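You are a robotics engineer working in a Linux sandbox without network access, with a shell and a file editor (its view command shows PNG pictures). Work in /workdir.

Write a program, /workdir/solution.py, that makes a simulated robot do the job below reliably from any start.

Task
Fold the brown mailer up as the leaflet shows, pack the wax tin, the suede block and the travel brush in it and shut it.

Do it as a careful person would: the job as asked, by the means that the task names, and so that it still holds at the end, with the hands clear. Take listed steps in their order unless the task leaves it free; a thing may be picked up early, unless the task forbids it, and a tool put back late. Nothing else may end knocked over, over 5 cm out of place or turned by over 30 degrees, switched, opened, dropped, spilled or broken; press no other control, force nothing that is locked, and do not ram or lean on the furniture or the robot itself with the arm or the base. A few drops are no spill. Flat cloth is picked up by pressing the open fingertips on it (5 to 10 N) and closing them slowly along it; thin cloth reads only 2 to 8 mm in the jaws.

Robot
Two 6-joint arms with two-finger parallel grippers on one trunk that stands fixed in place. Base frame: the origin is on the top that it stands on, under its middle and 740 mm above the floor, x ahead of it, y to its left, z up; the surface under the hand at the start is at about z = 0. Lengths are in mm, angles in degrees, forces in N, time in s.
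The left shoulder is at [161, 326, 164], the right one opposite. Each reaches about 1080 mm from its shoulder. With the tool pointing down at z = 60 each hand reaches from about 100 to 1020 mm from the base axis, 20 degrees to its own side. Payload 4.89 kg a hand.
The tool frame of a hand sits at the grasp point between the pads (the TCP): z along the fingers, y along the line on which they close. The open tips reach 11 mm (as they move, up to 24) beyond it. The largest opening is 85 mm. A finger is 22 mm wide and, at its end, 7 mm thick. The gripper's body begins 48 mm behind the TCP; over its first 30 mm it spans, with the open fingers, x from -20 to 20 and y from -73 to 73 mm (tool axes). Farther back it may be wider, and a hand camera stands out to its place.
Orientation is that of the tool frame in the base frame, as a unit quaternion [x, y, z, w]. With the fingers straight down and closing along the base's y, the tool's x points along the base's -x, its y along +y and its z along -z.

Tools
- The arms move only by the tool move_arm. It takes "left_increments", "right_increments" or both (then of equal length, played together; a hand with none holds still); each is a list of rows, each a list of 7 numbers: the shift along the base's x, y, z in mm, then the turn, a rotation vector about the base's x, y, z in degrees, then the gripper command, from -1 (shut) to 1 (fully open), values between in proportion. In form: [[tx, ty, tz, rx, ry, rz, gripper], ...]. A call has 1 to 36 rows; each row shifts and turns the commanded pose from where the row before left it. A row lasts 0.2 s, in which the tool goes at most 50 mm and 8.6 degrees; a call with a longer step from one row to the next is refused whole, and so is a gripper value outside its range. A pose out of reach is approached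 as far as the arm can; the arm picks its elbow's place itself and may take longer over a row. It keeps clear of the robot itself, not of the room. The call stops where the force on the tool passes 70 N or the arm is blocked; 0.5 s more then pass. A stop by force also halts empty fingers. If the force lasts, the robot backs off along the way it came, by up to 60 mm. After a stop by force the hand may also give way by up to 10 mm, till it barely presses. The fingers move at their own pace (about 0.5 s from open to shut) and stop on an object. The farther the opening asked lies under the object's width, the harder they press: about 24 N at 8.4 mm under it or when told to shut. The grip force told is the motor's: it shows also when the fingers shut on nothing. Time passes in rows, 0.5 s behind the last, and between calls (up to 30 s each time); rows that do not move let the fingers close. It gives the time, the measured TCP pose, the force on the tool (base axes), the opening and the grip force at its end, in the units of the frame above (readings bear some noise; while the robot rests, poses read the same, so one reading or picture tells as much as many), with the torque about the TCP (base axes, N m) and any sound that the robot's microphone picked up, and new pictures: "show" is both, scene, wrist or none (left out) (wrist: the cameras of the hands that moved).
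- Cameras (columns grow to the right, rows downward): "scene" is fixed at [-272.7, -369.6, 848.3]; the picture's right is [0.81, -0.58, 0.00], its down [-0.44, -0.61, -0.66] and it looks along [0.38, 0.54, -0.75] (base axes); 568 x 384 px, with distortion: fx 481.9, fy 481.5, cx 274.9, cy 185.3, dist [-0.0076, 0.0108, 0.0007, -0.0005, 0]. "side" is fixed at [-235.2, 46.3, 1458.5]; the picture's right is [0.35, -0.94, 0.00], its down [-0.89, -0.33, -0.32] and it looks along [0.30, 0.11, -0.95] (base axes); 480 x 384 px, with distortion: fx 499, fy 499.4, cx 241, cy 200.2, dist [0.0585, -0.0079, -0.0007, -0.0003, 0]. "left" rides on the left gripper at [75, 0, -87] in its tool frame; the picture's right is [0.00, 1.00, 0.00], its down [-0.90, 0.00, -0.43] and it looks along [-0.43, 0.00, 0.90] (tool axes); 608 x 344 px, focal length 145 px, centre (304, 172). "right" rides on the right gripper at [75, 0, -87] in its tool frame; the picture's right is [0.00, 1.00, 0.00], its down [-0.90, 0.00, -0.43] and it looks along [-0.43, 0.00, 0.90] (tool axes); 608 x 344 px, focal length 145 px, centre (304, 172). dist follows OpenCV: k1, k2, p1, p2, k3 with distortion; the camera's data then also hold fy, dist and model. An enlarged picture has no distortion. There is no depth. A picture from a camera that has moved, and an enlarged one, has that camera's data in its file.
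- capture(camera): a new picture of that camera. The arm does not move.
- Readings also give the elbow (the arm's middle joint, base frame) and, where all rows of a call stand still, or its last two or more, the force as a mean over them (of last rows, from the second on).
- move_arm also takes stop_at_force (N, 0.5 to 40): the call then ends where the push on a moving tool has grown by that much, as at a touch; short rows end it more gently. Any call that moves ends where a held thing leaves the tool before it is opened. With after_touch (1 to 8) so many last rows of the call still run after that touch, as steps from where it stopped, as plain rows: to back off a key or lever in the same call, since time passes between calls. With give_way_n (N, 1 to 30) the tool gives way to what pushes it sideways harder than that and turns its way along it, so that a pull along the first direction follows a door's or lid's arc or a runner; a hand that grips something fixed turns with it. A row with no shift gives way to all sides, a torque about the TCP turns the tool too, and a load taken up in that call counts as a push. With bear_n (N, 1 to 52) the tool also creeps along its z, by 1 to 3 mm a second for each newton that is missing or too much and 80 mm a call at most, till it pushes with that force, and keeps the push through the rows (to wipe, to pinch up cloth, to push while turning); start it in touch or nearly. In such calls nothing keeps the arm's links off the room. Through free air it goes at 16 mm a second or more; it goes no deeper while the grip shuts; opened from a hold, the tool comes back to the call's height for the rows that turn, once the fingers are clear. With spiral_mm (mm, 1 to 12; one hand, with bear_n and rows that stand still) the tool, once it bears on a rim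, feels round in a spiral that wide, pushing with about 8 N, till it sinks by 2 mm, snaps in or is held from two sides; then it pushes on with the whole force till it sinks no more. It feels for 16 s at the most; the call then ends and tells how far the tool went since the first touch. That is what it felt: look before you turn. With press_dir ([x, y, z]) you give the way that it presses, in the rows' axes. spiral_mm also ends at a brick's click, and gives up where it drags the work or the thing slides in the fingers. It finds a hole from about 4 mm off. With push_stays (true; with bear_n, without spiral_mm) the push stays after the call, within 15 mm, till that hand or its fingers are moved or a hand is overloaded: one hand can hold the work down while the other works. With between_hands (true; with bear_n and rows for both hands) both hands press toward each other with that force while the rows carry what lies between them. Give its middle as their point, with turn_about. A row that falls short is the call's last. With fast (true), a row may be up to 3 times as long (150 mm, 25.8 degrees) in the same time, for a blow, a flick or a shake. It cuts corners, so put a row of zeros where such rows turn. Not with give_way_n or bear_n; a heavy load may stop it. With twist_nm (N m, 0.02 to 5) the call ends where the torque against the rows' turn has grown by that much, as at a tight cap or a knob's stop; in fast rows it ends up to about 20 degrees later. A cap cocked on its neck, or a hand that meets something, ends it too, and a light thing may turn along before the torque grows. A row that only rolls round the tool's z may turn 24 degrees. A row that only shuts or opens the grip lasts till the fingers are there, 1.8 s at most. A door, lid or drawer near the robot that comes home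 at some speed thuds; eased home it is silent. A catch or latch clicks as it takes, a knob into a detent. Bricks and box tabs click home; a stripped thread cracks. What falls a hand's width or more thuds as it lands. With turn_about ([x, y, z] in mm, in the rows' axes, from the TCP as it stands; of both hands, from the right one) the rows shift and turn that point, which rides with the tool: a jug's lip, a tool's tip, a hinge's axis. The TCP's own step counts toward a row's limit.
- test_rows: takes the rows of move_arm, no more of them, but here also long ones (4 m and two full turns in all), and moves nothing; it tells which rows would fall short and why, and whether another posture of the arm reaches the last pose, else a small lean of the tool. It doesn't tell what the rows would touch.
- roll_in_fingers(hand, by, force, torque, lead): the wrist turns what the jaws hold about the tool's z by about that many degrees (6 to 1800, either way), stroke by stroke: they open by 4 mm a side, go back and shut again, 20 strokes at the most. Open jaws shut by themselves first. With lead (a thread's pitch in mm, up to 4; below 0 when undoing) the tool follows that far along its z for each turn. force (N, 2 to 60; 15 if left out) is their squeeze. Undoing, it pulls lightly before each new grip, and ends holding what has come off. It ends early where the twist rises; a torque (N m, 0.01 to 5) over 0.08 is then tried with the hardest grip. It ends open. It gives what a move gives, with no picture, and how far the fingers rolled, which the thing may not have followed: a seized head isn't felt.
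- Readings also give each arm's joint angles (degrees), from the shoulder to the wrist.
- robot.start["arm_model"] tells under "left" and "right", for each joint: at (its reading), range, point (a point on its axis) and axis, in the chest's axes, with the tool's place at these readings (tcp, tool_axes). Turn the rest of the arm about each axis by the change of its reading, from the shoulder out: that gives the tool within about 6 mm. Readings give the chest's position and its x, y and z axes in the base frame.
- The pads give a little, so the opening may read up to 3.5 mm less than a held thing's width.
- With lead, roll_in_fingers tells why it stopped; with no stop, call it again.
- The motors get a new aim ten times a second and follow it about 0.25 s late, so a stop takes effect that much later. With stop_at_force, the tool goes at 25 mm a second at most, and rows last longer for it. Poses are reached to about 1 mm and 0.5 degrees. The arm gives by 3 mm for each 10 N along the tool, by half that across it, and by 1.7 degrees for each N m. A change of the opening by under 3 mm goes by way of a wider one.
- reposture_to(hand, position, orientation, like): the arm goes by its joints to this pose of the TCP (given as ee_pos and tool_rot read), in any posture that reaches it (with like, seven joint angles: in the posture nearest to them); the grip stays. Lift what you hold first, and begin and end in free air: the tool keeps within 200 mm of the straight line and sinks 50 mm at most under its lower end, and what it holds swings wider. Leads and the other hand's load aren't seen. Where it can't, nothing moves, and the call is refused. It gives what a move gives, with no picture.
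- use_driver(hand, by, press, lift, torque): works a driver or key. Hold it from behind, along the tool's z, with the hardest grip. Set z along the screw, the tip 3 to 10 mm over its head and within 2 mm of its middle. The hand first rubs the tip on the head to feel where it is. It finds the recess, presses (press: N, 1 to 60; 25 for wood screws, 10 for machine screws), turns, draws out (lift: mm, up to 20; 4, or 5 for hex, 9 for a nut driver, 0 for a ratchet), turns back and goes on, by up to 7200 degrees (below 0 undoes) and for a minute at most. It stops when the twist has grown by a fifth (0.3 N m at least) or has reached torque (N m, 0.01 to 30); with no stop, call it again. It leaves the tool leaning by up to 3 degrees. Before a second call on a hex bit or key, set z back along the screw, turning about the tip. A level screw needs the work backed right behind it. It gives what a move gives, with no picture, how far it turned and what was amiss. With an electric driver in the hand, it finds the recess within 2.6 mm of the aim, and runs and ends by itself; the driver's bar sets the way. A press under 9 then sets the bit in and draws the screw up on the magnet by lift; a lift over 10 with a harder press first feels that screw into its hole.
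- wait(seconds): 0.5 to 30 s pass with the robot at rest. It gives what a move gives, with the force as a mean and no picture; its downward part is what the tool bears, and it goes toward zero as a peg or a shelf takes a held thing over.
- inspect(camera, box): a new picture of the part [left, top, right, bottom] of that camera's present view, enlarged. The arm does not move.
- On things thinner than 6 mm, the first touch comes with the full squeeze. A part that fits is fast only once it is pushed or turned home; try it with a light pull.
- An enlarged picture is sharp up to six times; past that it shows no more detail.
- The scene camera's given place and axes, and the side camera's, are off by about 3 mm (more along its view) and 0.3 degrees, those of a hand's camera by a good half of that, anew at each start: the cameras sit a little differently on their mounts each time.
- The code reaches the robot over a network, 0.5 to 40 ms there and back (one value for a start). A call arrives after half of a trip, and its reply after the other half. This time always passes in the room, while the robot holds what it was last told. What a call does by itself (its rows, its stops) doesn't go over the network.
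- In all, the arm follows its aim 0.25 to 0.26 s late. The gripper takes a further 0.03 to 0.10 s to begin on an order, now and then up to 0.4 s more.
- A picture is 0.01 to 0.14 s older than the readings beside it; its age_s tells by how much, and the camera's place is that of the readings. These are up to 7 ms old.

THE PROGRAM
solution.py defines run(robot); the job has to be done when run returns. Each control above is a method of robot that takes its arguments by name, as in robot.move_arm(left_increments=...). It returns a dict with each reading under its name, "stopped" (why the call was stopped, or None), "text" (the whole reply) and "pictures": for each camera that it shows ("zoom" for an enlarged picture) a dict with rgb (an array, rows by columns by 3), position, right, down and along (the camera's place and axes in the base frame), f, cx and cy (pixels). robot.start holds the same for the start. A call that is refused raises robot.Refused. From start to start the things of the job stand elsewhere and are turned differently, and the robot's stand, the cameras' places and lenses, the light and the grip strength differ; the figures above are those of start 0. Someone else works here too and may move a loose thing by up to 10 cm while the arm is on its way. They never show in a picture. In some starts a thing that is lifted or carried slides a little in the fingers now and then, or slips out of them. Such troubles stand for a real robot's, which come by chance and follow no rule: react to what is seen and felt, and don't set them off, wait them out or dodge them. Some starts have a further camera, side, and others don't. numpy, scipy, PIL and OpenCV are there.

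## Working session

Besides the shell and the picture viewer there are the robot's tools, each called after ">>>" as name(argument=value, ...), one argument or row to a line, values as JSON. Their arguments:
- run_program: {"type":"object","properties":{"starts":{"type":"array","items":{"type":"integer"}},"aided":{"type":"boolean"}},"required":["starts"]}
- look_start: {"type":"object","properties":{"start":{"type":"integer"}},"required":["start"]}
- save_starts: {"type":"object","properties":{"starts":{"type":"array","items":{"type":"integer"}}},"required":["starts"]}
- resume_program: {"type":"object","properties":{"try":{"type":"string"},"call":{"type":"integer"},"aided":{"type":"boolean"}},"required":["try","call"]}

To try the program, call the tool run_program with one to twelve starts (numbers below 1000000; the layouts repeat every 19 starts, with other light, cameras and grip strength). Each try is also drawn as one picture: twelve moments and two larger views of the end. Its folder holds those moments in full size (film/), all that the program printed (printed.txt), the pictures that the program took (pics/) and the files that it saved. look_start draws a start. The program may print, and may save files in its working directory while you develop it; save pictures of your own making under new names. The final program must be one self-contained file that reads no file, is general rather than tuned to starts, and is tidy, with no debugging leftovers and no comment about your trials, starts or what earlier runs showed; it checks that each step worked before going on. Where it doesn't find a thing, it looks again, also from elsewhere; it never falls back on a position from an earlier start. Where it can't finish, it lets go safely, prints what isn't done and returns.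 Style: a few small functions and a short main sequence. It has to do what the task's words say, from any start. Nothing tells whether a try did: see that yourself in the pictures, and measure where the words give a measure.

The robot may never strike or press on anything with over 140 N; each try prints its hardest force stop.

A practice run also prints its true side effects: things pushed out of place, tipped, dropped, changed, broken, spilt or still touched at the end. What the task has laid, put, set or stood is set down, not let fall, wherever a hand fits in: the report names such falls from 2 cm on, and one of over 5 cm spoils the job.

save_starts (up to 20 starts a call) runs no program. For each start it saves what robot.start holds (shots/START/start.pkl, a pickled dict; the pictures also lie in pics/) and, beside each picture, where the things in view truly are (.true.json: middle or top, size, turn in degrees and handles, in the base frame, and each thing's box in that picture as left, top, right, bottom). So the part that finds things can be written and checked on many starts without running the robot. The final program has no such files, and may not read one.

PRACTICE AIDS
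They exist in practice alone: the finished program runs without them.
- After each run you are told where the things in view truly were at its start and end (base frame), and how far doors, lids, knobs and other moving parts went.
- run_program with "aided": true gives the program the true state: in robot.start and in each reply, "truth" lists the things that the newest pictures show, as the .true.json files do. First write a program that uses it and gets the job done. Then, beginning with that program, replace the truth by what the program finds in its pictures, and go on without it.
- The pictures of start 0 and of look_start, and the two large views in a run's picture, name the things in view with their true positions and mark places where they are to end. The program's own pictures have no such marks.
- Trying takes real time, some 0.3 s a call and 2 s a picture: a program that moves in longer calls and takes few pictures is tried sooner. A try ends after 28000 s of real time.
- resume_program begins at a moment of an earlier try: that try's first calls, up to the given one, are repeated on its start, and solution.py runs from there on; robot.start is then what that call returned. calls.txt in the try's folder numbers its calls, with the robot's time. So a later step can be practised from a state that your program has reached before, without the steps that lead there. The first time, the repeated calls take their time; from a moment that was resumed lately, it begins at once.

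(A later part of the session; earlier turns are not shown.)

```bash
cd /workdir && ls && wc -l src/*.py && cat b.sh && cat src/c_fold.py
```

```text
__pycache__
b.sh
ed.py
exp
geo.py
lg.sh
loc
pics
rect.py
runs
s2.pk
shots
sm.py
solution.py
src
src_044
src_old
start0
v
v.png
v1.png
v2.png
vis
  200 src/a_motion.py
  108 src/b_room.py
  201 src/b_see.py
   89 src/b_spot.py
  140 src/b_track.py
  349 src/c_fold.py
  206 src/d_pack.py
  100 src/e_close.py
  159 src/f_main.py
 1552 total
#!/bin/bash
cd /workdir; cat src/[a-y]_*.py exp/dbg.py "$@" > solution.py; python3 -m py_compile solution.py


HINGE_X, HINGE_Y, WALL, LID, RIM_X = 83.3, 48.7, 61.7, 94.9, 83.5
FINGER = 11.0
TIP_CORNERS = [(x, y, 0) for x in (-FINGER, FINGER) for y in (-7, 7)]

# A flap that is lifted off the table: its crease's name, a point on that crease, the way to its edge and how far that is.
Flap = namedtuple("Flap", "crease hinge out length")
TUCK_FLAP = Flap("tuck", vec(30, HINGE_Y + WALL + LID), vec(0, 1), 56.2)
FRONT_FLAP = Flap("front", vec(-30, -HINGE_Y), vec(0, -1), 61.3)


def outward(hand):
    return 90 - 90 * hand


def lookout(hand):
    """From here that hand's camera sees the whole mailer."""
    return Way(vec(160 * hand, 80, 215), down(-90), 0)


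def look_out(arms):
    for hand in sorted(HANDS, key=lambda h: arms.at(h).tip[2]):
        arms.go(hand, *route(arms, hand, lookout(hand), 215))


def lowest(turn):
    """How far a corner of the shut fingertips lies under their middle."""
    return -min(turn.apply(TIP_CORNERS)[:, 2])


def bearing_on(point, turn):
    """The waypoint at which the shut fingertips touch that point with their lowest corner or edge."""
    corners = turn.apply(TIP_CORNERS)
    return Way(point - corners[corners[:, 2] < 0.3 - lowest(turn)].mean(axis=0), turn, 0)


def press(arms, hand, xy, turn, newtons=32.0):
    """Pins the card under the shut fingertips."""
    level = CARD + lowest(turn)
    arms.go(hand, Way(vec(*xy, level + 4), turn, 0))
    arms.trust_reading(hand)
    arms.go(hand, Way(vec(*xy, level - 1), turn, pace=2.5), Way(vec(*xy, level - newtons / 3), pace=5))
    bear(arms, hand, newtons)


def bear(arms, hand, newtons):
    """Brings a pressing hand to that force."""
    for _ in range(3):
        missing = newtons - arms.force(hand)[2]
        if abs(missing) < 5:
            return
        arms.go(hand, above(arms.at(hand), -missing / 3, pace=4))


def swing(flap, radius, angles, back, up, pace):
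    """Fingertip waypoints round a crease that lies on the table."""
    return [Way(vec(*(flap.hinge + flap.out * (radius * unit(a)[0] + back)), up + radius * unit(a)[1]), pace=pace) for a in angles]


def beside(flap, height, turn=None, pace=45):
    return Way(vec(*(flap.hinge + flap.out * (flap.length + FINGER + 5)), height), turn, 0, pace)


def catch_edge(arms, hand, flap, turn, deeper):
    """Pushes the fingers' side against a flat flap's edge, and swings it up."""
    level, hold, out = lowest(turn), arms.force(-hand)[2], vec(*flap.out, 0)
    # Friction digs the tips in when they slide away from the shoulder, and lifts them the other way.
    away, across = vec(*arms.stretch_way(hand), 0), vec(out[1], -out[0], 0)
    low = level - 1.2 - 2 * out @ away - deeper
    start = beside(flap, low).tip + across * np.sign(across @ away) * np.clip(4 - 12 * out @ away, 0, 10)
    arms.go(hand, Way(vec(*start[:2], level + 4), turn, pace=25))
    arms.trust_reading(hand)
    arms.go(hand, Way(start, turn, pace=2))
    arms.go(hand, Way(beside(flap, low).tip - (9 + deeper) * out, pace=3))
    edge = (arms.felt(hand).tip[:2] - flap.hinge) @ flap.out - flap.length
    bear(arms, -hand, hold)
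    arms.go(hand, *swing(flap, flap.length - 4, (0, 3, 7, 12), edge, low + 0.6, 4), *pause(0.4),
            *swing(flap, flap.length - 3.5, range(18, 61, 7), edge, level - 0.8, 8))


def lift_flap(arms, eyes, hand, flap, turn):
    """While the other hand pins the card, creases a flap until its edge stays off the table."""
    depths = [0, 0.6, 0, 1.2, 1.8]
    arms.go(hand, beside(flap, 0.75 * flap.length, turn))
    while eyes.follow({flap.crease: max(24, eyes.shape[flap.crease])})[flap.crease] < 12:
        if not depths:
            raise Failed(f"the {flap.crease} flap would not lift")
        catch_edge(arms, hand, flap, turn, depths.pop(0))
        arms.go(hand, beside(flap, 0.75 * flap.length, turn))
    arms.trust_reading(hand)


def get_under(flap):
    """Waypoints that take the fingertips under a creased flap and begin to raise it."""
    return [beside(flap, 3, pace=25), *swing(flap, flap.length, range(18, 44, 5), FINGER - 2.5, 3 - flap.length * unit(18)[1], 8)]


def pinch(flap, angle, **rest):
    """The grip on a flap that stands at that angle."""
    tip = vec(*(flap.hinge + flap.out * 28 * unit(angle)[0]), CARD / 2 + 28 * unit(angle)[1])
    return Way(tip, spin(z=bearing(flap.out) - 90) * down(0, 0, 90 - angle), **rest)


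def on_flap(flap, out, z, turn=None, pace=45):
    return Way(vec(*(flap.hinge + out * flap.out), z), turn, pace=pace)


def plan_grab(arms, flap, obstacles):
    """The right hand's turn for lifting a flap, and a pose for the left one that pins the card behind it."""
    turns = [down(bearing(flap.out), -lean * flap.out[1]) for lean in (0, 6, 12)]
    turn = roomiest(turns, lambda turn: min(room(1, arms.to_base(way), obstacles) for way in (beside(flap, 3, turn), on_flap(flap, 6, 25, turn))), 10)
    ways = (standing_by(arms, 1), beside(flap, 60, turn), on_flap(flap, 6, 25, turn), pinch(flap, 58))
    right = [part for way in ways for part in arm_shape(1, arms.to_base(way))[:3]]
    leans = sorted(((x, y) for x in range(-24, 25, 12) for y in range(-24, 25, 12)), key=np.linalg.norm)
    pins = (bearing_on(on_flap(flap, -behind, CARD).tip + (aside, 0, 0), down(camera, *lean))
            for aside in (-10, 25, -35, 55) for lean in leans for behind in (66, 78) for camera in range(0, 360, 45))
    obstacles = np.vstack([obstacles, *right])
    return turn, roomiest(pins, lambda way: min(room(-1, arms.to_base(above(way, z)), obstacles) for z in (0, 50)), 16)


def check_pinch(arms):
    if not 1 < arms.read(1, "opening") < 4:
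        raise Failed("the flap is not in the jaws")


def close_on(arms, grip):
    arms.trust_reading(1)
    arms.go(1, grip._replace(pace=15), Way(None, opening=0), *pause(0.4))
    check_pinch(arms)


def grab_flap(arms, eyes, flap):
    """The left hand pins the blank while the right one bends a flap up and pinches it."""
    planned, (turn, pin), grip = eyes.pose(), plan_grab(arms, flap, eyes.obstacles()), pinch(flap, 58, opening=34)
    if min(room(hand, arms.to_base(way), eyes.obstacles()) for hand, way in ((-1, pin), (1, along(grip, -42)))) < -8:
        raise Failed("the hands have no room at the blank")
    stand_by(arms, 1)
    arms.go(-1, *route(arms, -1, above(pin, 45), 70))
    arms.go(1, *route(arms, 1, beside(flap, 60, turn), 90))
    eyes.follow()
    if eyes.off(planned) > 15:
        raise Failed("the blank has been moved")
    press(arms, -1, pin.tip[:2], pin.turn)
    lift_flap(arms, eyes, 1, flap, turn)
    arms.go(1, *get_under(flap), on_flap(flap, 6, 25, pace=10), *pause(0.4), on_flap(flap, 57, 35, pace=25), on_flap(flap, 65, 70), along(grip, -42))
    close_on(arms, grip)
    eyes.shape[flap.crease] = 58
    arms.go(-1, above(pin, 40))
    stand_by(arms, -1)


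def chain(wall, lid, hand_angle, slack):
    """The pinch on the tuck flap that gives the back wall and the lid's crease these angles."""
    y, z = vec(HINGE_Y, 0) + WALL * unit(wall) + (LID + slack) * unit(wall + lid)
    return above(pinch(TUCK_FLAP._replace(hinge=vec(TUCK_FLAP.hinge[0], y)), hand_angle, pace=22), z)


def chain_angles(shape):
    return shape["back"], shape["lid"], np.clip(shape["back"] + shape["lid"] + shape["tuck"], 58, 110), 0


def grab_raised_tuck(arms, eyes):
    """Pinches the tuck flap where a creased back wall holds it up."""
    stand_by(arms, -1)
    arms.go(1, *route(arms, 1, along(chain(*chain_angles(eyes.shape)), -55, opening=70), 260))
    eyes.follow({k: eyes.shape[k] for k in ("back", "lid", "tuck")})
    close_on(arms, chain(*chain_angles(eyes.shape))._replace(opening=70))


def lead(arms, start, leg, seconds, slipped=0):
    """Leads the pinched tuck flap through these angles and holds it. A straight chain is then drawn taut, in case the pinch has slipped."""
    arms.go(1, *(along(chain(*angles), -slipped) for a, b in zip([start, *leg], leg) for angles in np.linspace(a, b, 5)[1:]), *pause(seconds))
    while leg[-1][1] == 0 and slipped < 6 and -arms.force(1)[1:] @ unit(leg[-1][0]) < 2:
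        slipped += 2
        arms.go(1, along(chain(*leg[-1]), -slipped))
    return slipped


def release_tuck(arms, start, last, slipped):
    lead(arms, start, [last], 0.4, slipped)
    arms.go(1, Way(None, opening=40), along(arms.at(1), -45, opening=40))


def bend_lid_back(arms):
    """Raises the lid from behind and pushes the back wall over, so that the left hand stops the lid and bends it back."""
    wall, behind = Flap("back", vec(30, HINGE_Y), vec(0, 1), WALL), lambda y, z, lean, pace=45: Way(vec(30, y, z), down(0, 0, lean), 0, pace)
    arms.go(1, behind(255, 200, 10), behind(255, 20, 15), behind(228, 16, 30, 15), *swing(wall, 172, range(12, 73, 12), 0, 0, 15),
            behind(108, 120, 32, 15), behind(98, 75, 36, 15), *swing(wall, 45, range(65, 141, 15), 9, 0, 12), *pause(2))
    arms.go(1, *swing(wall, 45, (100, 70, 40), 12, 0, 25), behind(190, 35, 40, 25), behind(225, 45, 20), behind(225, 215, 10), Way(vec(120, 0, 215)))


def fold_back_wall(arms, eyes):
    """Leads the pinched tuck flap so that the back wall is creased well past square and the lid stays leaning back.
    Pushed together near the table, a chain whose back wall has been up once buckles upward; one with its lid creased forward jams."""
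    up, low = [(25, 0, 65, 4), (60, 0, 85, 5), (107, 0, 120, 5.5)], [(60, 0, 80, 3), (12, 0, 51, 2)]
    pushed, over = [(30, -30, 51, 0), (37, -42, 51, 0), (45, -54, 51, 0)], [(110, -70, 75, 0), (153, -80, 90, 0)]
    fetch_blank(arms, eyes)
    turn, last, slipped = down(-90, -17, -15), chain_angles(eyes.shape), 0
    arms.go(-1, *route(arms, -1, Way(vec(0, -24, 50), turn, 0), 200))
    eyes.follow()
    press(arms, -1, (0, -24), turn, 38)
    for leg, seconds in ((up, 3), (low, 0.4), (pushed, 0.6)):
        check_pinch(arms)
        slipped, last = lead(arms, last, leg, seconds, slipped), leg[-1]
    if arms.force(1)[1] > 8:
        release_tuck(arms, last, (40, -10, 75, 0), slipped)
        bend_lid_back(arms)
        raise Failed("the lid was creased the wrong way")
    check_pinch(arms)
    lead(arms, last, over, 7, slipped)
    release_tuck(arms, over[-1], (90, -40, 90, 0), slipped)
    arms.go(1, Way(vec(120, 0, 190), opening=0))
    arms.go(-1, Way(vec(0, -24, 20)))


def fold_front_wall(arms, eyes):
    flap, pushed = (FRONT_FLAP._replace(hinge=vec(x, -HINGE_Y)) for x in (54, 66))
    arms.go(-1, Way(vec(-30, 20, min(85, arms.at(-1).tip[2]))))
    press(arms, -1, (-30, 28), down(-90, -18, -3), 38)
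    arms.go(1, Way(vec(120, 0, 190), None, 0), Way(vec(60, -110, 90), down(-90)))
    lift_flap(arms, eyes, 1, flap, down(-90))
    arms.go(1, *get_under(flap), *swing(pushed, 45, range(45, 136, 15), FINGER, CARD, 12))
    arms.trust_reading(1)
    arms.go(1, *swing(pushed, 45, (143, 151), FINGER, CARD, 12), *pause(7), *swing(pushed, 45, (120, 90, 70), 16, 5, 25), Way(vec(66, -95, 90)))
    arms.go(-1, Way(vec(-45, 15, 85)))


def hold_floor(arms, hand):
    """Pins the floor on that hand's side, from above the walls, unless it does so already."""
    if arms.force(hand)[2] < 15 or np.linalg.norm(arms.at(hand).tip[:2] - (42 * hand, 0)) > 12:
        turn = down(outward(hand), 14 * hand)
        rise(arms, 85, *HANDS)
        arms.go(hand, Way(vec(60 * hand, 0, 85), turn, 0))
        press(arms, hand, (42 * hand, 0), turn, 25)


def sweep_ear(arms, hand, end):
    """Sweeps a front (-1) or back (1) ear nearly flat onto its wall, so that it springs back to square."""
    def way(out, into, z, lean_out, lean_y, swivel=0, pace=14):
        turn = down(-90 + hand * swivel, hand * lean_out, lean_y)
        return Way(vec(hand * (HINGE_X + out), end * (HINGE_Y - into), z), turn, 0, pace)

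    if end > 0:
        start = [way(66, 10, 85, 6, 0, 90, 45), way(66, -34, 14, 14, 8, 90, 30), way(33, -33, 12, 32, 10, 90, 25)]
        sweep = [way(30, 14, 12, 26, 10, 90), way(16, 29, 33, 16, 0, 45)]
    else:
        start = [way(66, -10, 85, 0, -6, 0, 45), way(64, -41, 12, 0, -6, 0, 30), way(32, -40, 10, 0, -10, 0, 25)]
        sweep = [way(29, 11, 10, 9, -11, 20), way(15, 29, 33, 12, 4)]
    sweep += [way(-8, 32, 33, 10, 2 - 8 * end), way(-19, 26, 27, 5, -16 * end)]
    hold_floor(arms, -hand)
    arms.go(hand, *start)
    arms.trust_reading(hand)
    arms.go(hand, *sweep, way(-26, 21, 12, 4, -16 * end, 0, 8), way(-27, 16, 12, 4, -16 * end, 0, 4), *pause(2.4),
            *sweep[:1:-1], way(16, 30, 33, 12, 4), way(30, 36, 85, 8, 0, 0, 45))


def fold_ear(arms, eyes, hand, end):
    """An ear that jams is not creased but pushes the tray along; then it is swept again."""
    wall, leaning = ("front", 78) if end < 0 else ("back", 69)
    for _ in range(3):
        before = eyes.pose()
        sweep_ear(arms, hand, end)
        eyes.shape[f"{HANDS[hand]} {wall} ear"] = 90
        eyes.follow({wall: leaning})
        if eyes.off(before) < 13:
            return
        recentre(arms, eyes)


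def fold_ears(arms, eyes, hand):
    """Folds in the ears on that hand's side, and then pins the floor there, from where its camera sees them."""
    for end, wall in ((-1, "front"), (1, "back")):
        if eyes.shape[f"{HANDS[hand]} {wall} ear"] < 70:
            fold_ear(arms, eyes, hand, end)
    hold_floor(arms, hand)


def right_walls(arms, eyes):
    """Nudges both long walls upright again, or their ears would stand too high for the side walls."""
    front = lambda y, z, pace=45: Way(vec(58, y, z), down(-90), 0, pace)
    back = lambda y, z, pace=45: Way(vec(30, y, z), down(0, 8, 8), 0, pace)
    hold_floor(arms, -1)
    arms.go(1, front(-20, 85), front(-88, 85), front(-88, 42), front(-58, 42, 10), *pause(1), front(-80, 42), front(-80, 90))
    arms.go(1, Way(vec(110, -30, 140)), Way(vec(120, 100, 200), down(0, 8, 8)), back(215, 200), back(215, 105), back(165, 112, 20),
            back(105, 145, 15), *pause(2.4), back(190, 125, 25), back(195, 215), Way(vec(130, 120, 215)), lookout(1))


def side_angles(hand):
    return {f"{HANDS[hand]} {part}": angle for part, angle in (("wall", 90), ("rim", 85), ("inner", 94))}


def lift_side(arms, eyes, hand):
    """Creases the inner wall up off the table, while the other hand pins the outer one."""
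    turn, over = down(outward(hand), 0, 12), down(outward(-hand), -14 * hand, -4)
    rise(arms, 85, *HANDS)
    arms.move({hand: [Way(vec(230 * hand, 22, 85), turn, 0)], -hand: [*pause(0.6), Way(vec(122 * hand, -8, 85), over, 0)]})
    press(arms, -hand, (122 * hand, -8), over)
    lift_flap(arms, eyes, hand, Flap(f"{HANDS[hand]} inner", vec(150 * hand, 22), vec(hand, 0), 63.3), turn)


def push_till_click(arms, hand, way, depths):
    """Presses down on a side wall step by step, giving way outward where the wall pushes the hand that way."""
    for depth in depths:
        way = way._replace(tip=way.tip + (hand * np.clip(0.25 * hand * arms.force(hand)[0] - 0.5, 0, 2), 0, 0))
        arms.go(hand, above(way, -depth, pace=3))
        if arms.heard("click") or arms.force(hand)[2] > 54:
            break
    return arms.heard("click")


def roll_side(arms, hand):
    """Raises a side wall, rolls its inner wall over and down, and presses it with the palm. Tells whether the tabs clicked."""
    def fork(x, z, lean, opening, y, tilt=12, pace=15):
        middle = vec(x, z) + opening / 2 * unit(-lean)
        return Way(vec(hand * middle[0], y, middle[1]), down(-90, hand * lean, tilt), opening, pace)

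    path = ((212, 8, 12, 0, 28), (175, 38, 18, 0, 20), (135, 66, 26, 0, 10), (100, 84, 34, 50, 0, 14), (72, 84, 40, 50, 0, 14),
            (50, 76, 40, 50, 0, 14), (46, 63, 25, 46, 0), (53, 38, 10, 35, 10, 0), (60, 30, 2, 30, 22, -22), (81, 24, 0, 4.5, 29, -39))
    arms.go(hand, fork(232, 85, 12, 0, 28, pace=45))
    hold_floor(arms, -hand)
    arms.go(hand, fork(232, 45, 12, 0, 28, pace=45), fork(228, 6, 12, 0, 28, pace=25))
    arms.go(hand, *(fork(*p) for p in path))
    clicked = push_till_click(arms, hand, fork(81, 11, 0, 4.5, 29, -39), (-6, 0, 5, 8, 10.5, 13, 15.5, 18))
    arms.go(hand, fork(81, 16, 0, 4.5, 29, -39), fork(74, 19, 0, 20, 29, -39), *pause(0.8), fork(74, 27, 0, 20, 29, -36),
            fork(74, 85, 0, 20, 0, 0, 45), Way(vec(130 * hand, 0, 130)))
    return clicked


def press_tabs(arms, hand):
    """Presses on the inner wall's top edge with the shut fingertips."""
    rise(arms, 85, -hand)
    arms.go(-hand, Way(vec(-150 * hand, 0, 130)))
    for y in (0, -20, 20):
        touch = Way(vec(hand * (RIM_X - 3), y, WALL + 2), down(-90, -10 * hand), 0)
        arms.go(hand, above(touch, 25), above(touch, 6, pace=10))
        clicked = push_till_click(arms, hand, touch, np.arange(3, 22, 3))
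        arms.go(hand, above(touch, 25, pace=10))
        if clicked:
            return
    raise Failed("a side wall's tabs did not click home")


def fold_side(arms, eyes, hand):
    wall, _, inner = side_angles(hand)
    if eyes.shape[wall] < 15 and eyes.shape[inner] < 15:
        lift_side(arms, eyes, hand)
    if not roll_side(arms, hand) and eyes.follow(side_angles(hand))[wall] > 80:
        press_tabs(arms, hand)
```

```bash
cd /workdir && cat src/a_motion.py src/b_room.py
```

```text
import re
import numpy as np
import cv2
from collections import namedtuple
from contextlib import suppress
from scipy.ndimage import maximum_filter1d
from scipy.spatial.transform import Rotation

HANDS = {-1: "left", 1: "right"}
PAN_X, PAN_Y, ROOM_WALL = 60.0, 420.0, 700.0
CARD = 1.5


class Failed(Exception):
    """A step that went wrong and may be tried again."""


class GivenUp(Exception):
    """The job cannot be finished."""


def vec(*values):
    return np.array(values, float)


def unit(degrees):
    return vec(np.cos(np.radians(degrees)), np.sin(np.radians(degrees)))


def wrap(degrees, period=360):
    return (degrees + period / 2) % period - period / 2


def spin(x=0.0, y=0.0, z=0.0):
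    return Rotation.from_rotvec(np.radians([x, y, z]))


def tip_reach(opening):
    """How far the fingertips stand beyond the tool's centre point."""
    return np.sqrt(57.5 ** 2 - (opening / 2 - 5.5) ** 2) - 33.1


def down(camera, lean_x=0.0, lean_y=0.0):
    """Fingers down, the camera toward that bearing, the wrist leaning toward +x and +y."""
    return spin(y=lean_x) * spin(x=-lean_y) * spin(z=camera) * spin(x=180)


def bearing(v):
    return np.degrees(np.arctan2(v[1], v[0]))


def pan_axis(hand):
    return vec(PAN_X, -hand * PAN_Y)


def stretch(hand, wrist):
    """The bearing in which that arm stretches to have its wrist there. The hand's camera cannot swing through it."""
    reach = wrist[:2] - pan_axis(hand)
    return bearing(reach) - hand * np.degrees(np.arcsin(min(1, 133.3 / np.linalg.norm(reach))))


# A waypoint: the point between the fingertips, the tool's turn, the opening, and mm per row to get there.
Way = namedtuple("Way", "tip turn opening pace", defaults=(None, None, 45.0))


def along(way, distance, **changes):
    """The waypoint moved along its own fingers."""
    return way._replace(tip=way.tip + way.turn.apply([0, 0, distance]), **changes)


def level_with(way, z):
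    return way._replace(tip=vec(*way.tip[:2], z))


def above(way, height, **changes):
    return way._replace(tip=way.tip + [0, 0, height], **changes)


class Arms:
    """Moves the hands (-1 left, 1 right) along waypoints given in a frame on the table."""

    def __init__(self, robot):
        self.robot, self.reading = robot, robot.start
        self.origin, self.axes, self.standing = vec(0, 0, 0), spin(), []
        self.opening = {h: float(np.clip(self.read(h, "opening"), 0, 85)) for h in HANDS}
        self.aim = {h: self.measured(h) for h in HANDS}

    def read(self, hand, name):
        return np.array(self.reading[f"{HANDS[hand]}_{name}"], float)

    def measured(self, hand):
        return self.read(hand, "ee_pos"), Rotation.from_quat(self.read(hand, "tool_rot"))

    def set_frame(self, x, y, yaw):
        self.origin, self.axes = vec(x, y, self.origin[2]), spin(z=yaw)

    def force(self, hand):
        return self.axes.inv().apply(self.read(hand, "ft_force"))

    def heard(self, sound):
        return sound in self.reading["text"]

    def stretch_way(self, hand):
        """The level direction in which that arm stretches out."""
        return self.axes.inv().apply([*unit(stretch(hand, self.aim[hand][0])), 0])[:2]

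    def to_base(self, way):
        return way._replace(tip=self.origin + self.axes.apply(way.tip), turn=self.axes * way.turn)

    def from_base(self, way):
        return way._replace(tip=self.axes.inv().apply(way.tip - self.origin), turn=self.axes.inv() * way.turn)

    def local(self, pose, opening):
        tip = pose[0] + pose[1].apply([0, 0, tip_reach(opening)])
        return self.from_base(Way(tip, pose[1], opening))

    def at(self, hand):
        return self.local(self.aim[hand], self.opening[hand])

    def felt(self, hand):
        return self.local(self.measured(hand), float(np.clip(self.read(hand, "opening"), 0, 85)))

    def trust_reading(self, *hands):
        """In free air, count from where the hand really is, which cancels the arm's sag."""
        for hand in hands:
            self.aim[hand] = self.measured(hand)

    def poses(self, hand, ways):
        """One tool pose and opening for each row along the waypoints."""
        here, out = self.at(hand), []
        for way in ways:
            if way.tip is None and way.opening is not None:
                way = along(here, tip_reach(way.opening) - tip_reach(here.opening), opening=way.opening)
            way = Way(*(old if new is None else new for old, new in zip(here, way)))
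            shift, turn = np.subtract(way.tip, here.tip), (way.turn * here.turn.inv()).as_rotvec()
            sweep = np.degrees(np.linalg.norm(turn))
            count = max(np.linalg.norm(shift) / way.pace, sweep / min(8.0, way.pace), 1.0)
            for part in np.linspace(0, 1, int(np.ceil(count - 1e-6)) + 1)[1:]:
                opening = here.opening + part * (way.opening - here.opening)
                tip, tool, *_ = eased(hand, self.to_base(Way(here.tip + part * shift, Rotation.from_rotvec(part * turn) * here.turn)))
                out.append((tip - tool.apply([0, 0, tip_reach(opening)]), tool, opening))
            here = way
        return out

    def move(self, paths, **options):
        """Plays each hand's waypoints together. Where something slips from the fingers it goes on; the caller checks its grip."""
        plans = {h: self.poses(h, ways) for h, ways in paths.items()}
        resting = {h: [(*self.aim[h], self.opening[h])] for h in HANDS if h not in plans}
        first, length, stops = 0, max(map(len, plans.values())), 0
        while first < length:
            steps = range(first, min(first + 36, length))
            rows = {f"{HANDS[h]}_increments": [self.row(h, *plan[min(i, len(plan) - 1)]) for i in steps] for h, plan in plans.items()}
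            self.reading = self.robot.move_arm(**rows, **options)
            stop = self.reading["stopped"] or "out of reach" * ("out of reach" in self.reading["text"])
            if not stop:
                first += 36
                continue
            stops, row = stops + 1, re.search(r"row (\d+)", stop)
            first += int(row.group(1)) - 1 if row else 0
            self.opening.update({h: plan[min(first, len(plan) - 1)][2] for h, plan in plans.items()})
            self.trust_reading(*HANDS)
            if "stop_at_force" in options:
                return
            if stops > 3 or "left the tool" not in stop:
                raise Failed(stop)
            plans.update(resting)

    def row(self, hand, place, tool, opening):
        """The next row for move_arm, shortened to what a row may do."""
        shift, turn = place - self.aim[hand][0], np.degrees((tool * self.aim[hand][1].inv()).as_rotvec())
        part = min(1.0, 49.9 / (np.linalg.norm(shift) + 1e-9), 8.55 / (np.linalg.norm(turn) + 1e-9))
        self.aim[hand], self.opening[hand] = (self.aim[hand][0] + part * shift, spin(*part * turn) * self.aim[hand][1]), opening
        return [float(v) for v in (*part * shift, *part * turn, np.clip(opening / 42.5 - 1, -1, 1))]

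    def go(self, hand, *ways, **options):
        return self.move({hand: ways}, **options)


def pause(seconds):
    return [Way(None)] * round(seconds / 0.2)


def rise(arms, height, *hands):
    """Lifts the hands straight up, if they are lower than that."""
    arms.move({h: [Way(vec(*arms.at(h).tip[:2], max(height, arms.at(h).tip[2])))] for h in hands})


def let_go(arms):
    """Sets down or frees whatever the hands hold, and lifts them off the work. The lower one, which may pin it, goes last."""
    for hand in sorted(HANDS, key=lambda h: -arms.at(h).tip[2]):
        width = float(arms.read(hand, "opening"))
        with suppress(Failed):
            if width > 1 and arms.read(hand, "finger_force") > 2:
                if width > 12:
                    arms.go(hand, Way(arms.at(hand).tip * [1, 1, 0], pace=5), stop_at_force=5)
                arms.go(hand, Way(None, opening=min(85, max(36, width + 12))), *pause(0.4))
            if arms.at(hand).tip[2] < 100:
                arms.go(hand, along(arms.at(hand), -45, pace=15))
        with suppress(Failed):
            rise(arms, 130, hand)


def balls(*rods):
    """Rows of x, y, z and radius that fill these rods, each given by its ends and radius."""
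    return np.vstack([np.linspace([*a, r], [*b, r], 2 + int(np.linalg.norm(np.subtract(a, b)) / 30)) for a, b, r in rods])


def gap(these, those):
    return (np.linalg.norm(these[:, None, :3] - those[None, :, :3], axis=2) - these[:, 3:] - those[:, 3]).min()


MAST = balls(((0, 0, 0), (0, 0, 30), 48), ((-60, 0, 75), (35, 0, 75), 25), ((10, 0, 80), (-110, 0, 850), 20))


def arm_shape(hand, way):
    """Balls for the arm's base and upper arm, its forearm and its hand, and the degrees that its joints have left."""
    mirror = vec(1, hand, 1, 1)
    tip, (camera, jaws, fingers) = way.tip * mirror[:3], way.turn.apply(np.eye(3)) * mirror[:3]
    wrist, shoulder = tip - 266 * fingers, vec(*pan_axis(1), 163)
    ahead, side = vec(*unit(stretch(1, wrist)), 0), vec(*unit(stretch(1, wrist) + 90), 0)
    outer = np.cross(fingers, side) / np.linalg.norm(np.cross(fingers, side))
    knee = wrist - 100 * outer - 127 * side
    span = vec((knee - shoulder) @ ahead, knee[2] - 163)
    length = np.clip(np.linalg.norm(span), 40, 816)
    lift = unit(bearing(span) + np.degrees(np.arccos((425 ** 2 + length ** 2 - 392 ** 2) / (850 * length))))
    elbow = shoulder + 425 * (lift[0] * ahead + [0, 0, lift[1]])
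    near = balls((shoulder - [0, 0, 143], shoulder, 62), (shoulder + 58 * side, shoulder + 158 * side, 60), (shoulder + 138 * side, elbow + 138 * side, 50))
    middle = balls((elbow + 20 * side, elbow + 150 * side, 57), (elbow + 7 * side, knee, 38))
    far = balls((knee - 20 * side, knee + 110 * side, 41), (wrist - 110 * outer, wrist - 10 * outer, 41), (wrist - 22 * fingers, tip - 114 * fingers, 41),
                (tip - 134 * fingers + 40 * camera, tip - 123 * fingers + 81 * camera, 24), (tip - 90 * fingers - 55 * jaws, tip - 90 * fingers + 55 * jaws, 20))
    twist = abs(bearing([-camera @ outer, camera @ np.cross(fingers, outer)]))
    return near * mirror, middle * mirror, far * mirror, min(175 - twist, (length - 118) / 2, (810 - length) / 2)


def room(hand, way, obstacles):
    """About how many millimetres the arm has to spare at a waypoint in the base frame."""
    near, middle, far, joints = arm_shape(hand, way)
    whole = np.vstack([near, middle, far])
    return min(2 * joints, gap(near, far) - 45, gap(whole, MAST), gap(whole, obstacles),
               (far[:, 2] - far[:, 3]).min() + 10, ROOM_WALL - 10 - (far[:, 0] + far[:, 3]).max())


def roomiest(options, room_of, enough):
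    """The first option that has room enough, else the one with the most."""
    tried = []
    for option in options:
        tried.append((room_of(option), option))
        if tried[-1][0] >= enough:
            break
    return max(tried, key=lambda pair: pair[0])[1]


def eased(hand, way):
    """The waypoint in the base frame, its wrist leaning outward a little if the arm would otherwise meet its own shoulder."""
    def spare(way):
        near, _, far, _ = arm_shape(hand, way)
        if (far[:, 0] + far[:, 3]).max() > ROOM_WALL:
            raise Failed("the arm would meet the wall")
        return gap(near, far) - 45

    axis = unit(bearing((way.tip - way.turn.apply([0, 0, 266]))[:2] - pan_axis(hand)) + 90)
    return roomiest((way._replace(turn=spin(*lean * axis) * way.turn) for lean in range(13)), spare, 2)


def polar_path(hand, here, goal, height, wider):
    """Waypoints in the base frame, at one height, round the arm's own base and the way that the wrist can turn."""
    def polar(way):
        fingers, reach = way.turn.apply([0, 0, 1]), way.tip[:2] - pan_axis(hand)
        lean = vec(fingers[1], -fingers[0], 0) * np.degrees(np.arccos(min(1, -fingers[2]))) / (np.hypot(*fingers[:2]) + 1e-9)
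        twist = bearing((spin(*-lean) * way.turn).apply([1, 0, 0])) - stretch(hand, way.tip - 266 * fingers)
        return vec(np.linalg.norm(reach), (hand * bearing(reach) + 120) % 360 - 120, twist % 360, *lean)

    start, end, ways = polar(here), polar(goal), []
    steps = int(np.abs((end - start) / [45, 2600 / max(start[0], end[0]), 7.5, 7.5, 7.5, 7.5]).max()) + 1
    for part in np.linspace(0, 1, steps + 1)[1:]:
        radius, angle, twist, *lean = start + part * (end - start)
        tip = vec(*pan_axis(hand) + (radius + wider * np.sin(np.pi * part)) * unit(hand * angle), height)
        ways.append(Way(tip, spin(*lean) * down(twist + stretch(hand, tip + spin(*lean).apply([0, 0, 266]))), goal.opening))
    return ways


# Balls round the fingertips, for the fingers and what they may hold.
LOAD = np.array([(0, 0, 30, 40), *((*30 * unit(a), 0, 10) for a in range(0, 360, 60))])


def route(arms, hand, goal, height, things=(), skim=None):
    """Waypoints to the goal at that height, or higher or wider where the other arm, the leaflet or those things are in the way.
    Told a lower height to skim at, they keep as near to it as there is room, and end over the goal."""
    def room_on(ways):
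        return min(min(gap(LOAD + (*way.tip, 0), obstacles), room(hand, way, obstacles)) for way in ways)

    here, obstacles = arms.at(hand), np.vstack([*arm_shape(-hand, arms.to_base(arms.at(-hand)))[:3], *arms.standing, *things])
    path = roomiest((polar_path(hand, arms.to_base(here), arms.to_base(goal), height + higher, wider)
                     for higher in (0, 50, 110, 180) for wider in (0, 50, -50, 100, -100, -150)), room_on, 10)
    if skim:
        lows = [roomiest((level_with(way, z) for z in np.arange(skim, way.tip[2], 8)), lambda low: room_on([low]), min(10, room_on([way]) - 2)).tip[2] for way in path]
        path = [level_with(way, z)._replace(pace=35) for way, z in zip(path, maximum_filter1d(lows, 3))]
    return [level_with(here, max(path[0].tip[2], here.tip[2])), *map(arms.from_base, path), *[goal] * (not skim)]


def standing_by(arms, hand):
    return arms.from_base(Way(vec(340, -hand * 250, 280), down(180), 0))


def stand_by(arms, hand):
    goal = standing_by(arms, hand)
    if np.linalg.norm(goal.tip - arms.at(hand).tip) > 20:
        arms.go(hand, *route(arms, hand, goal, 280))
```

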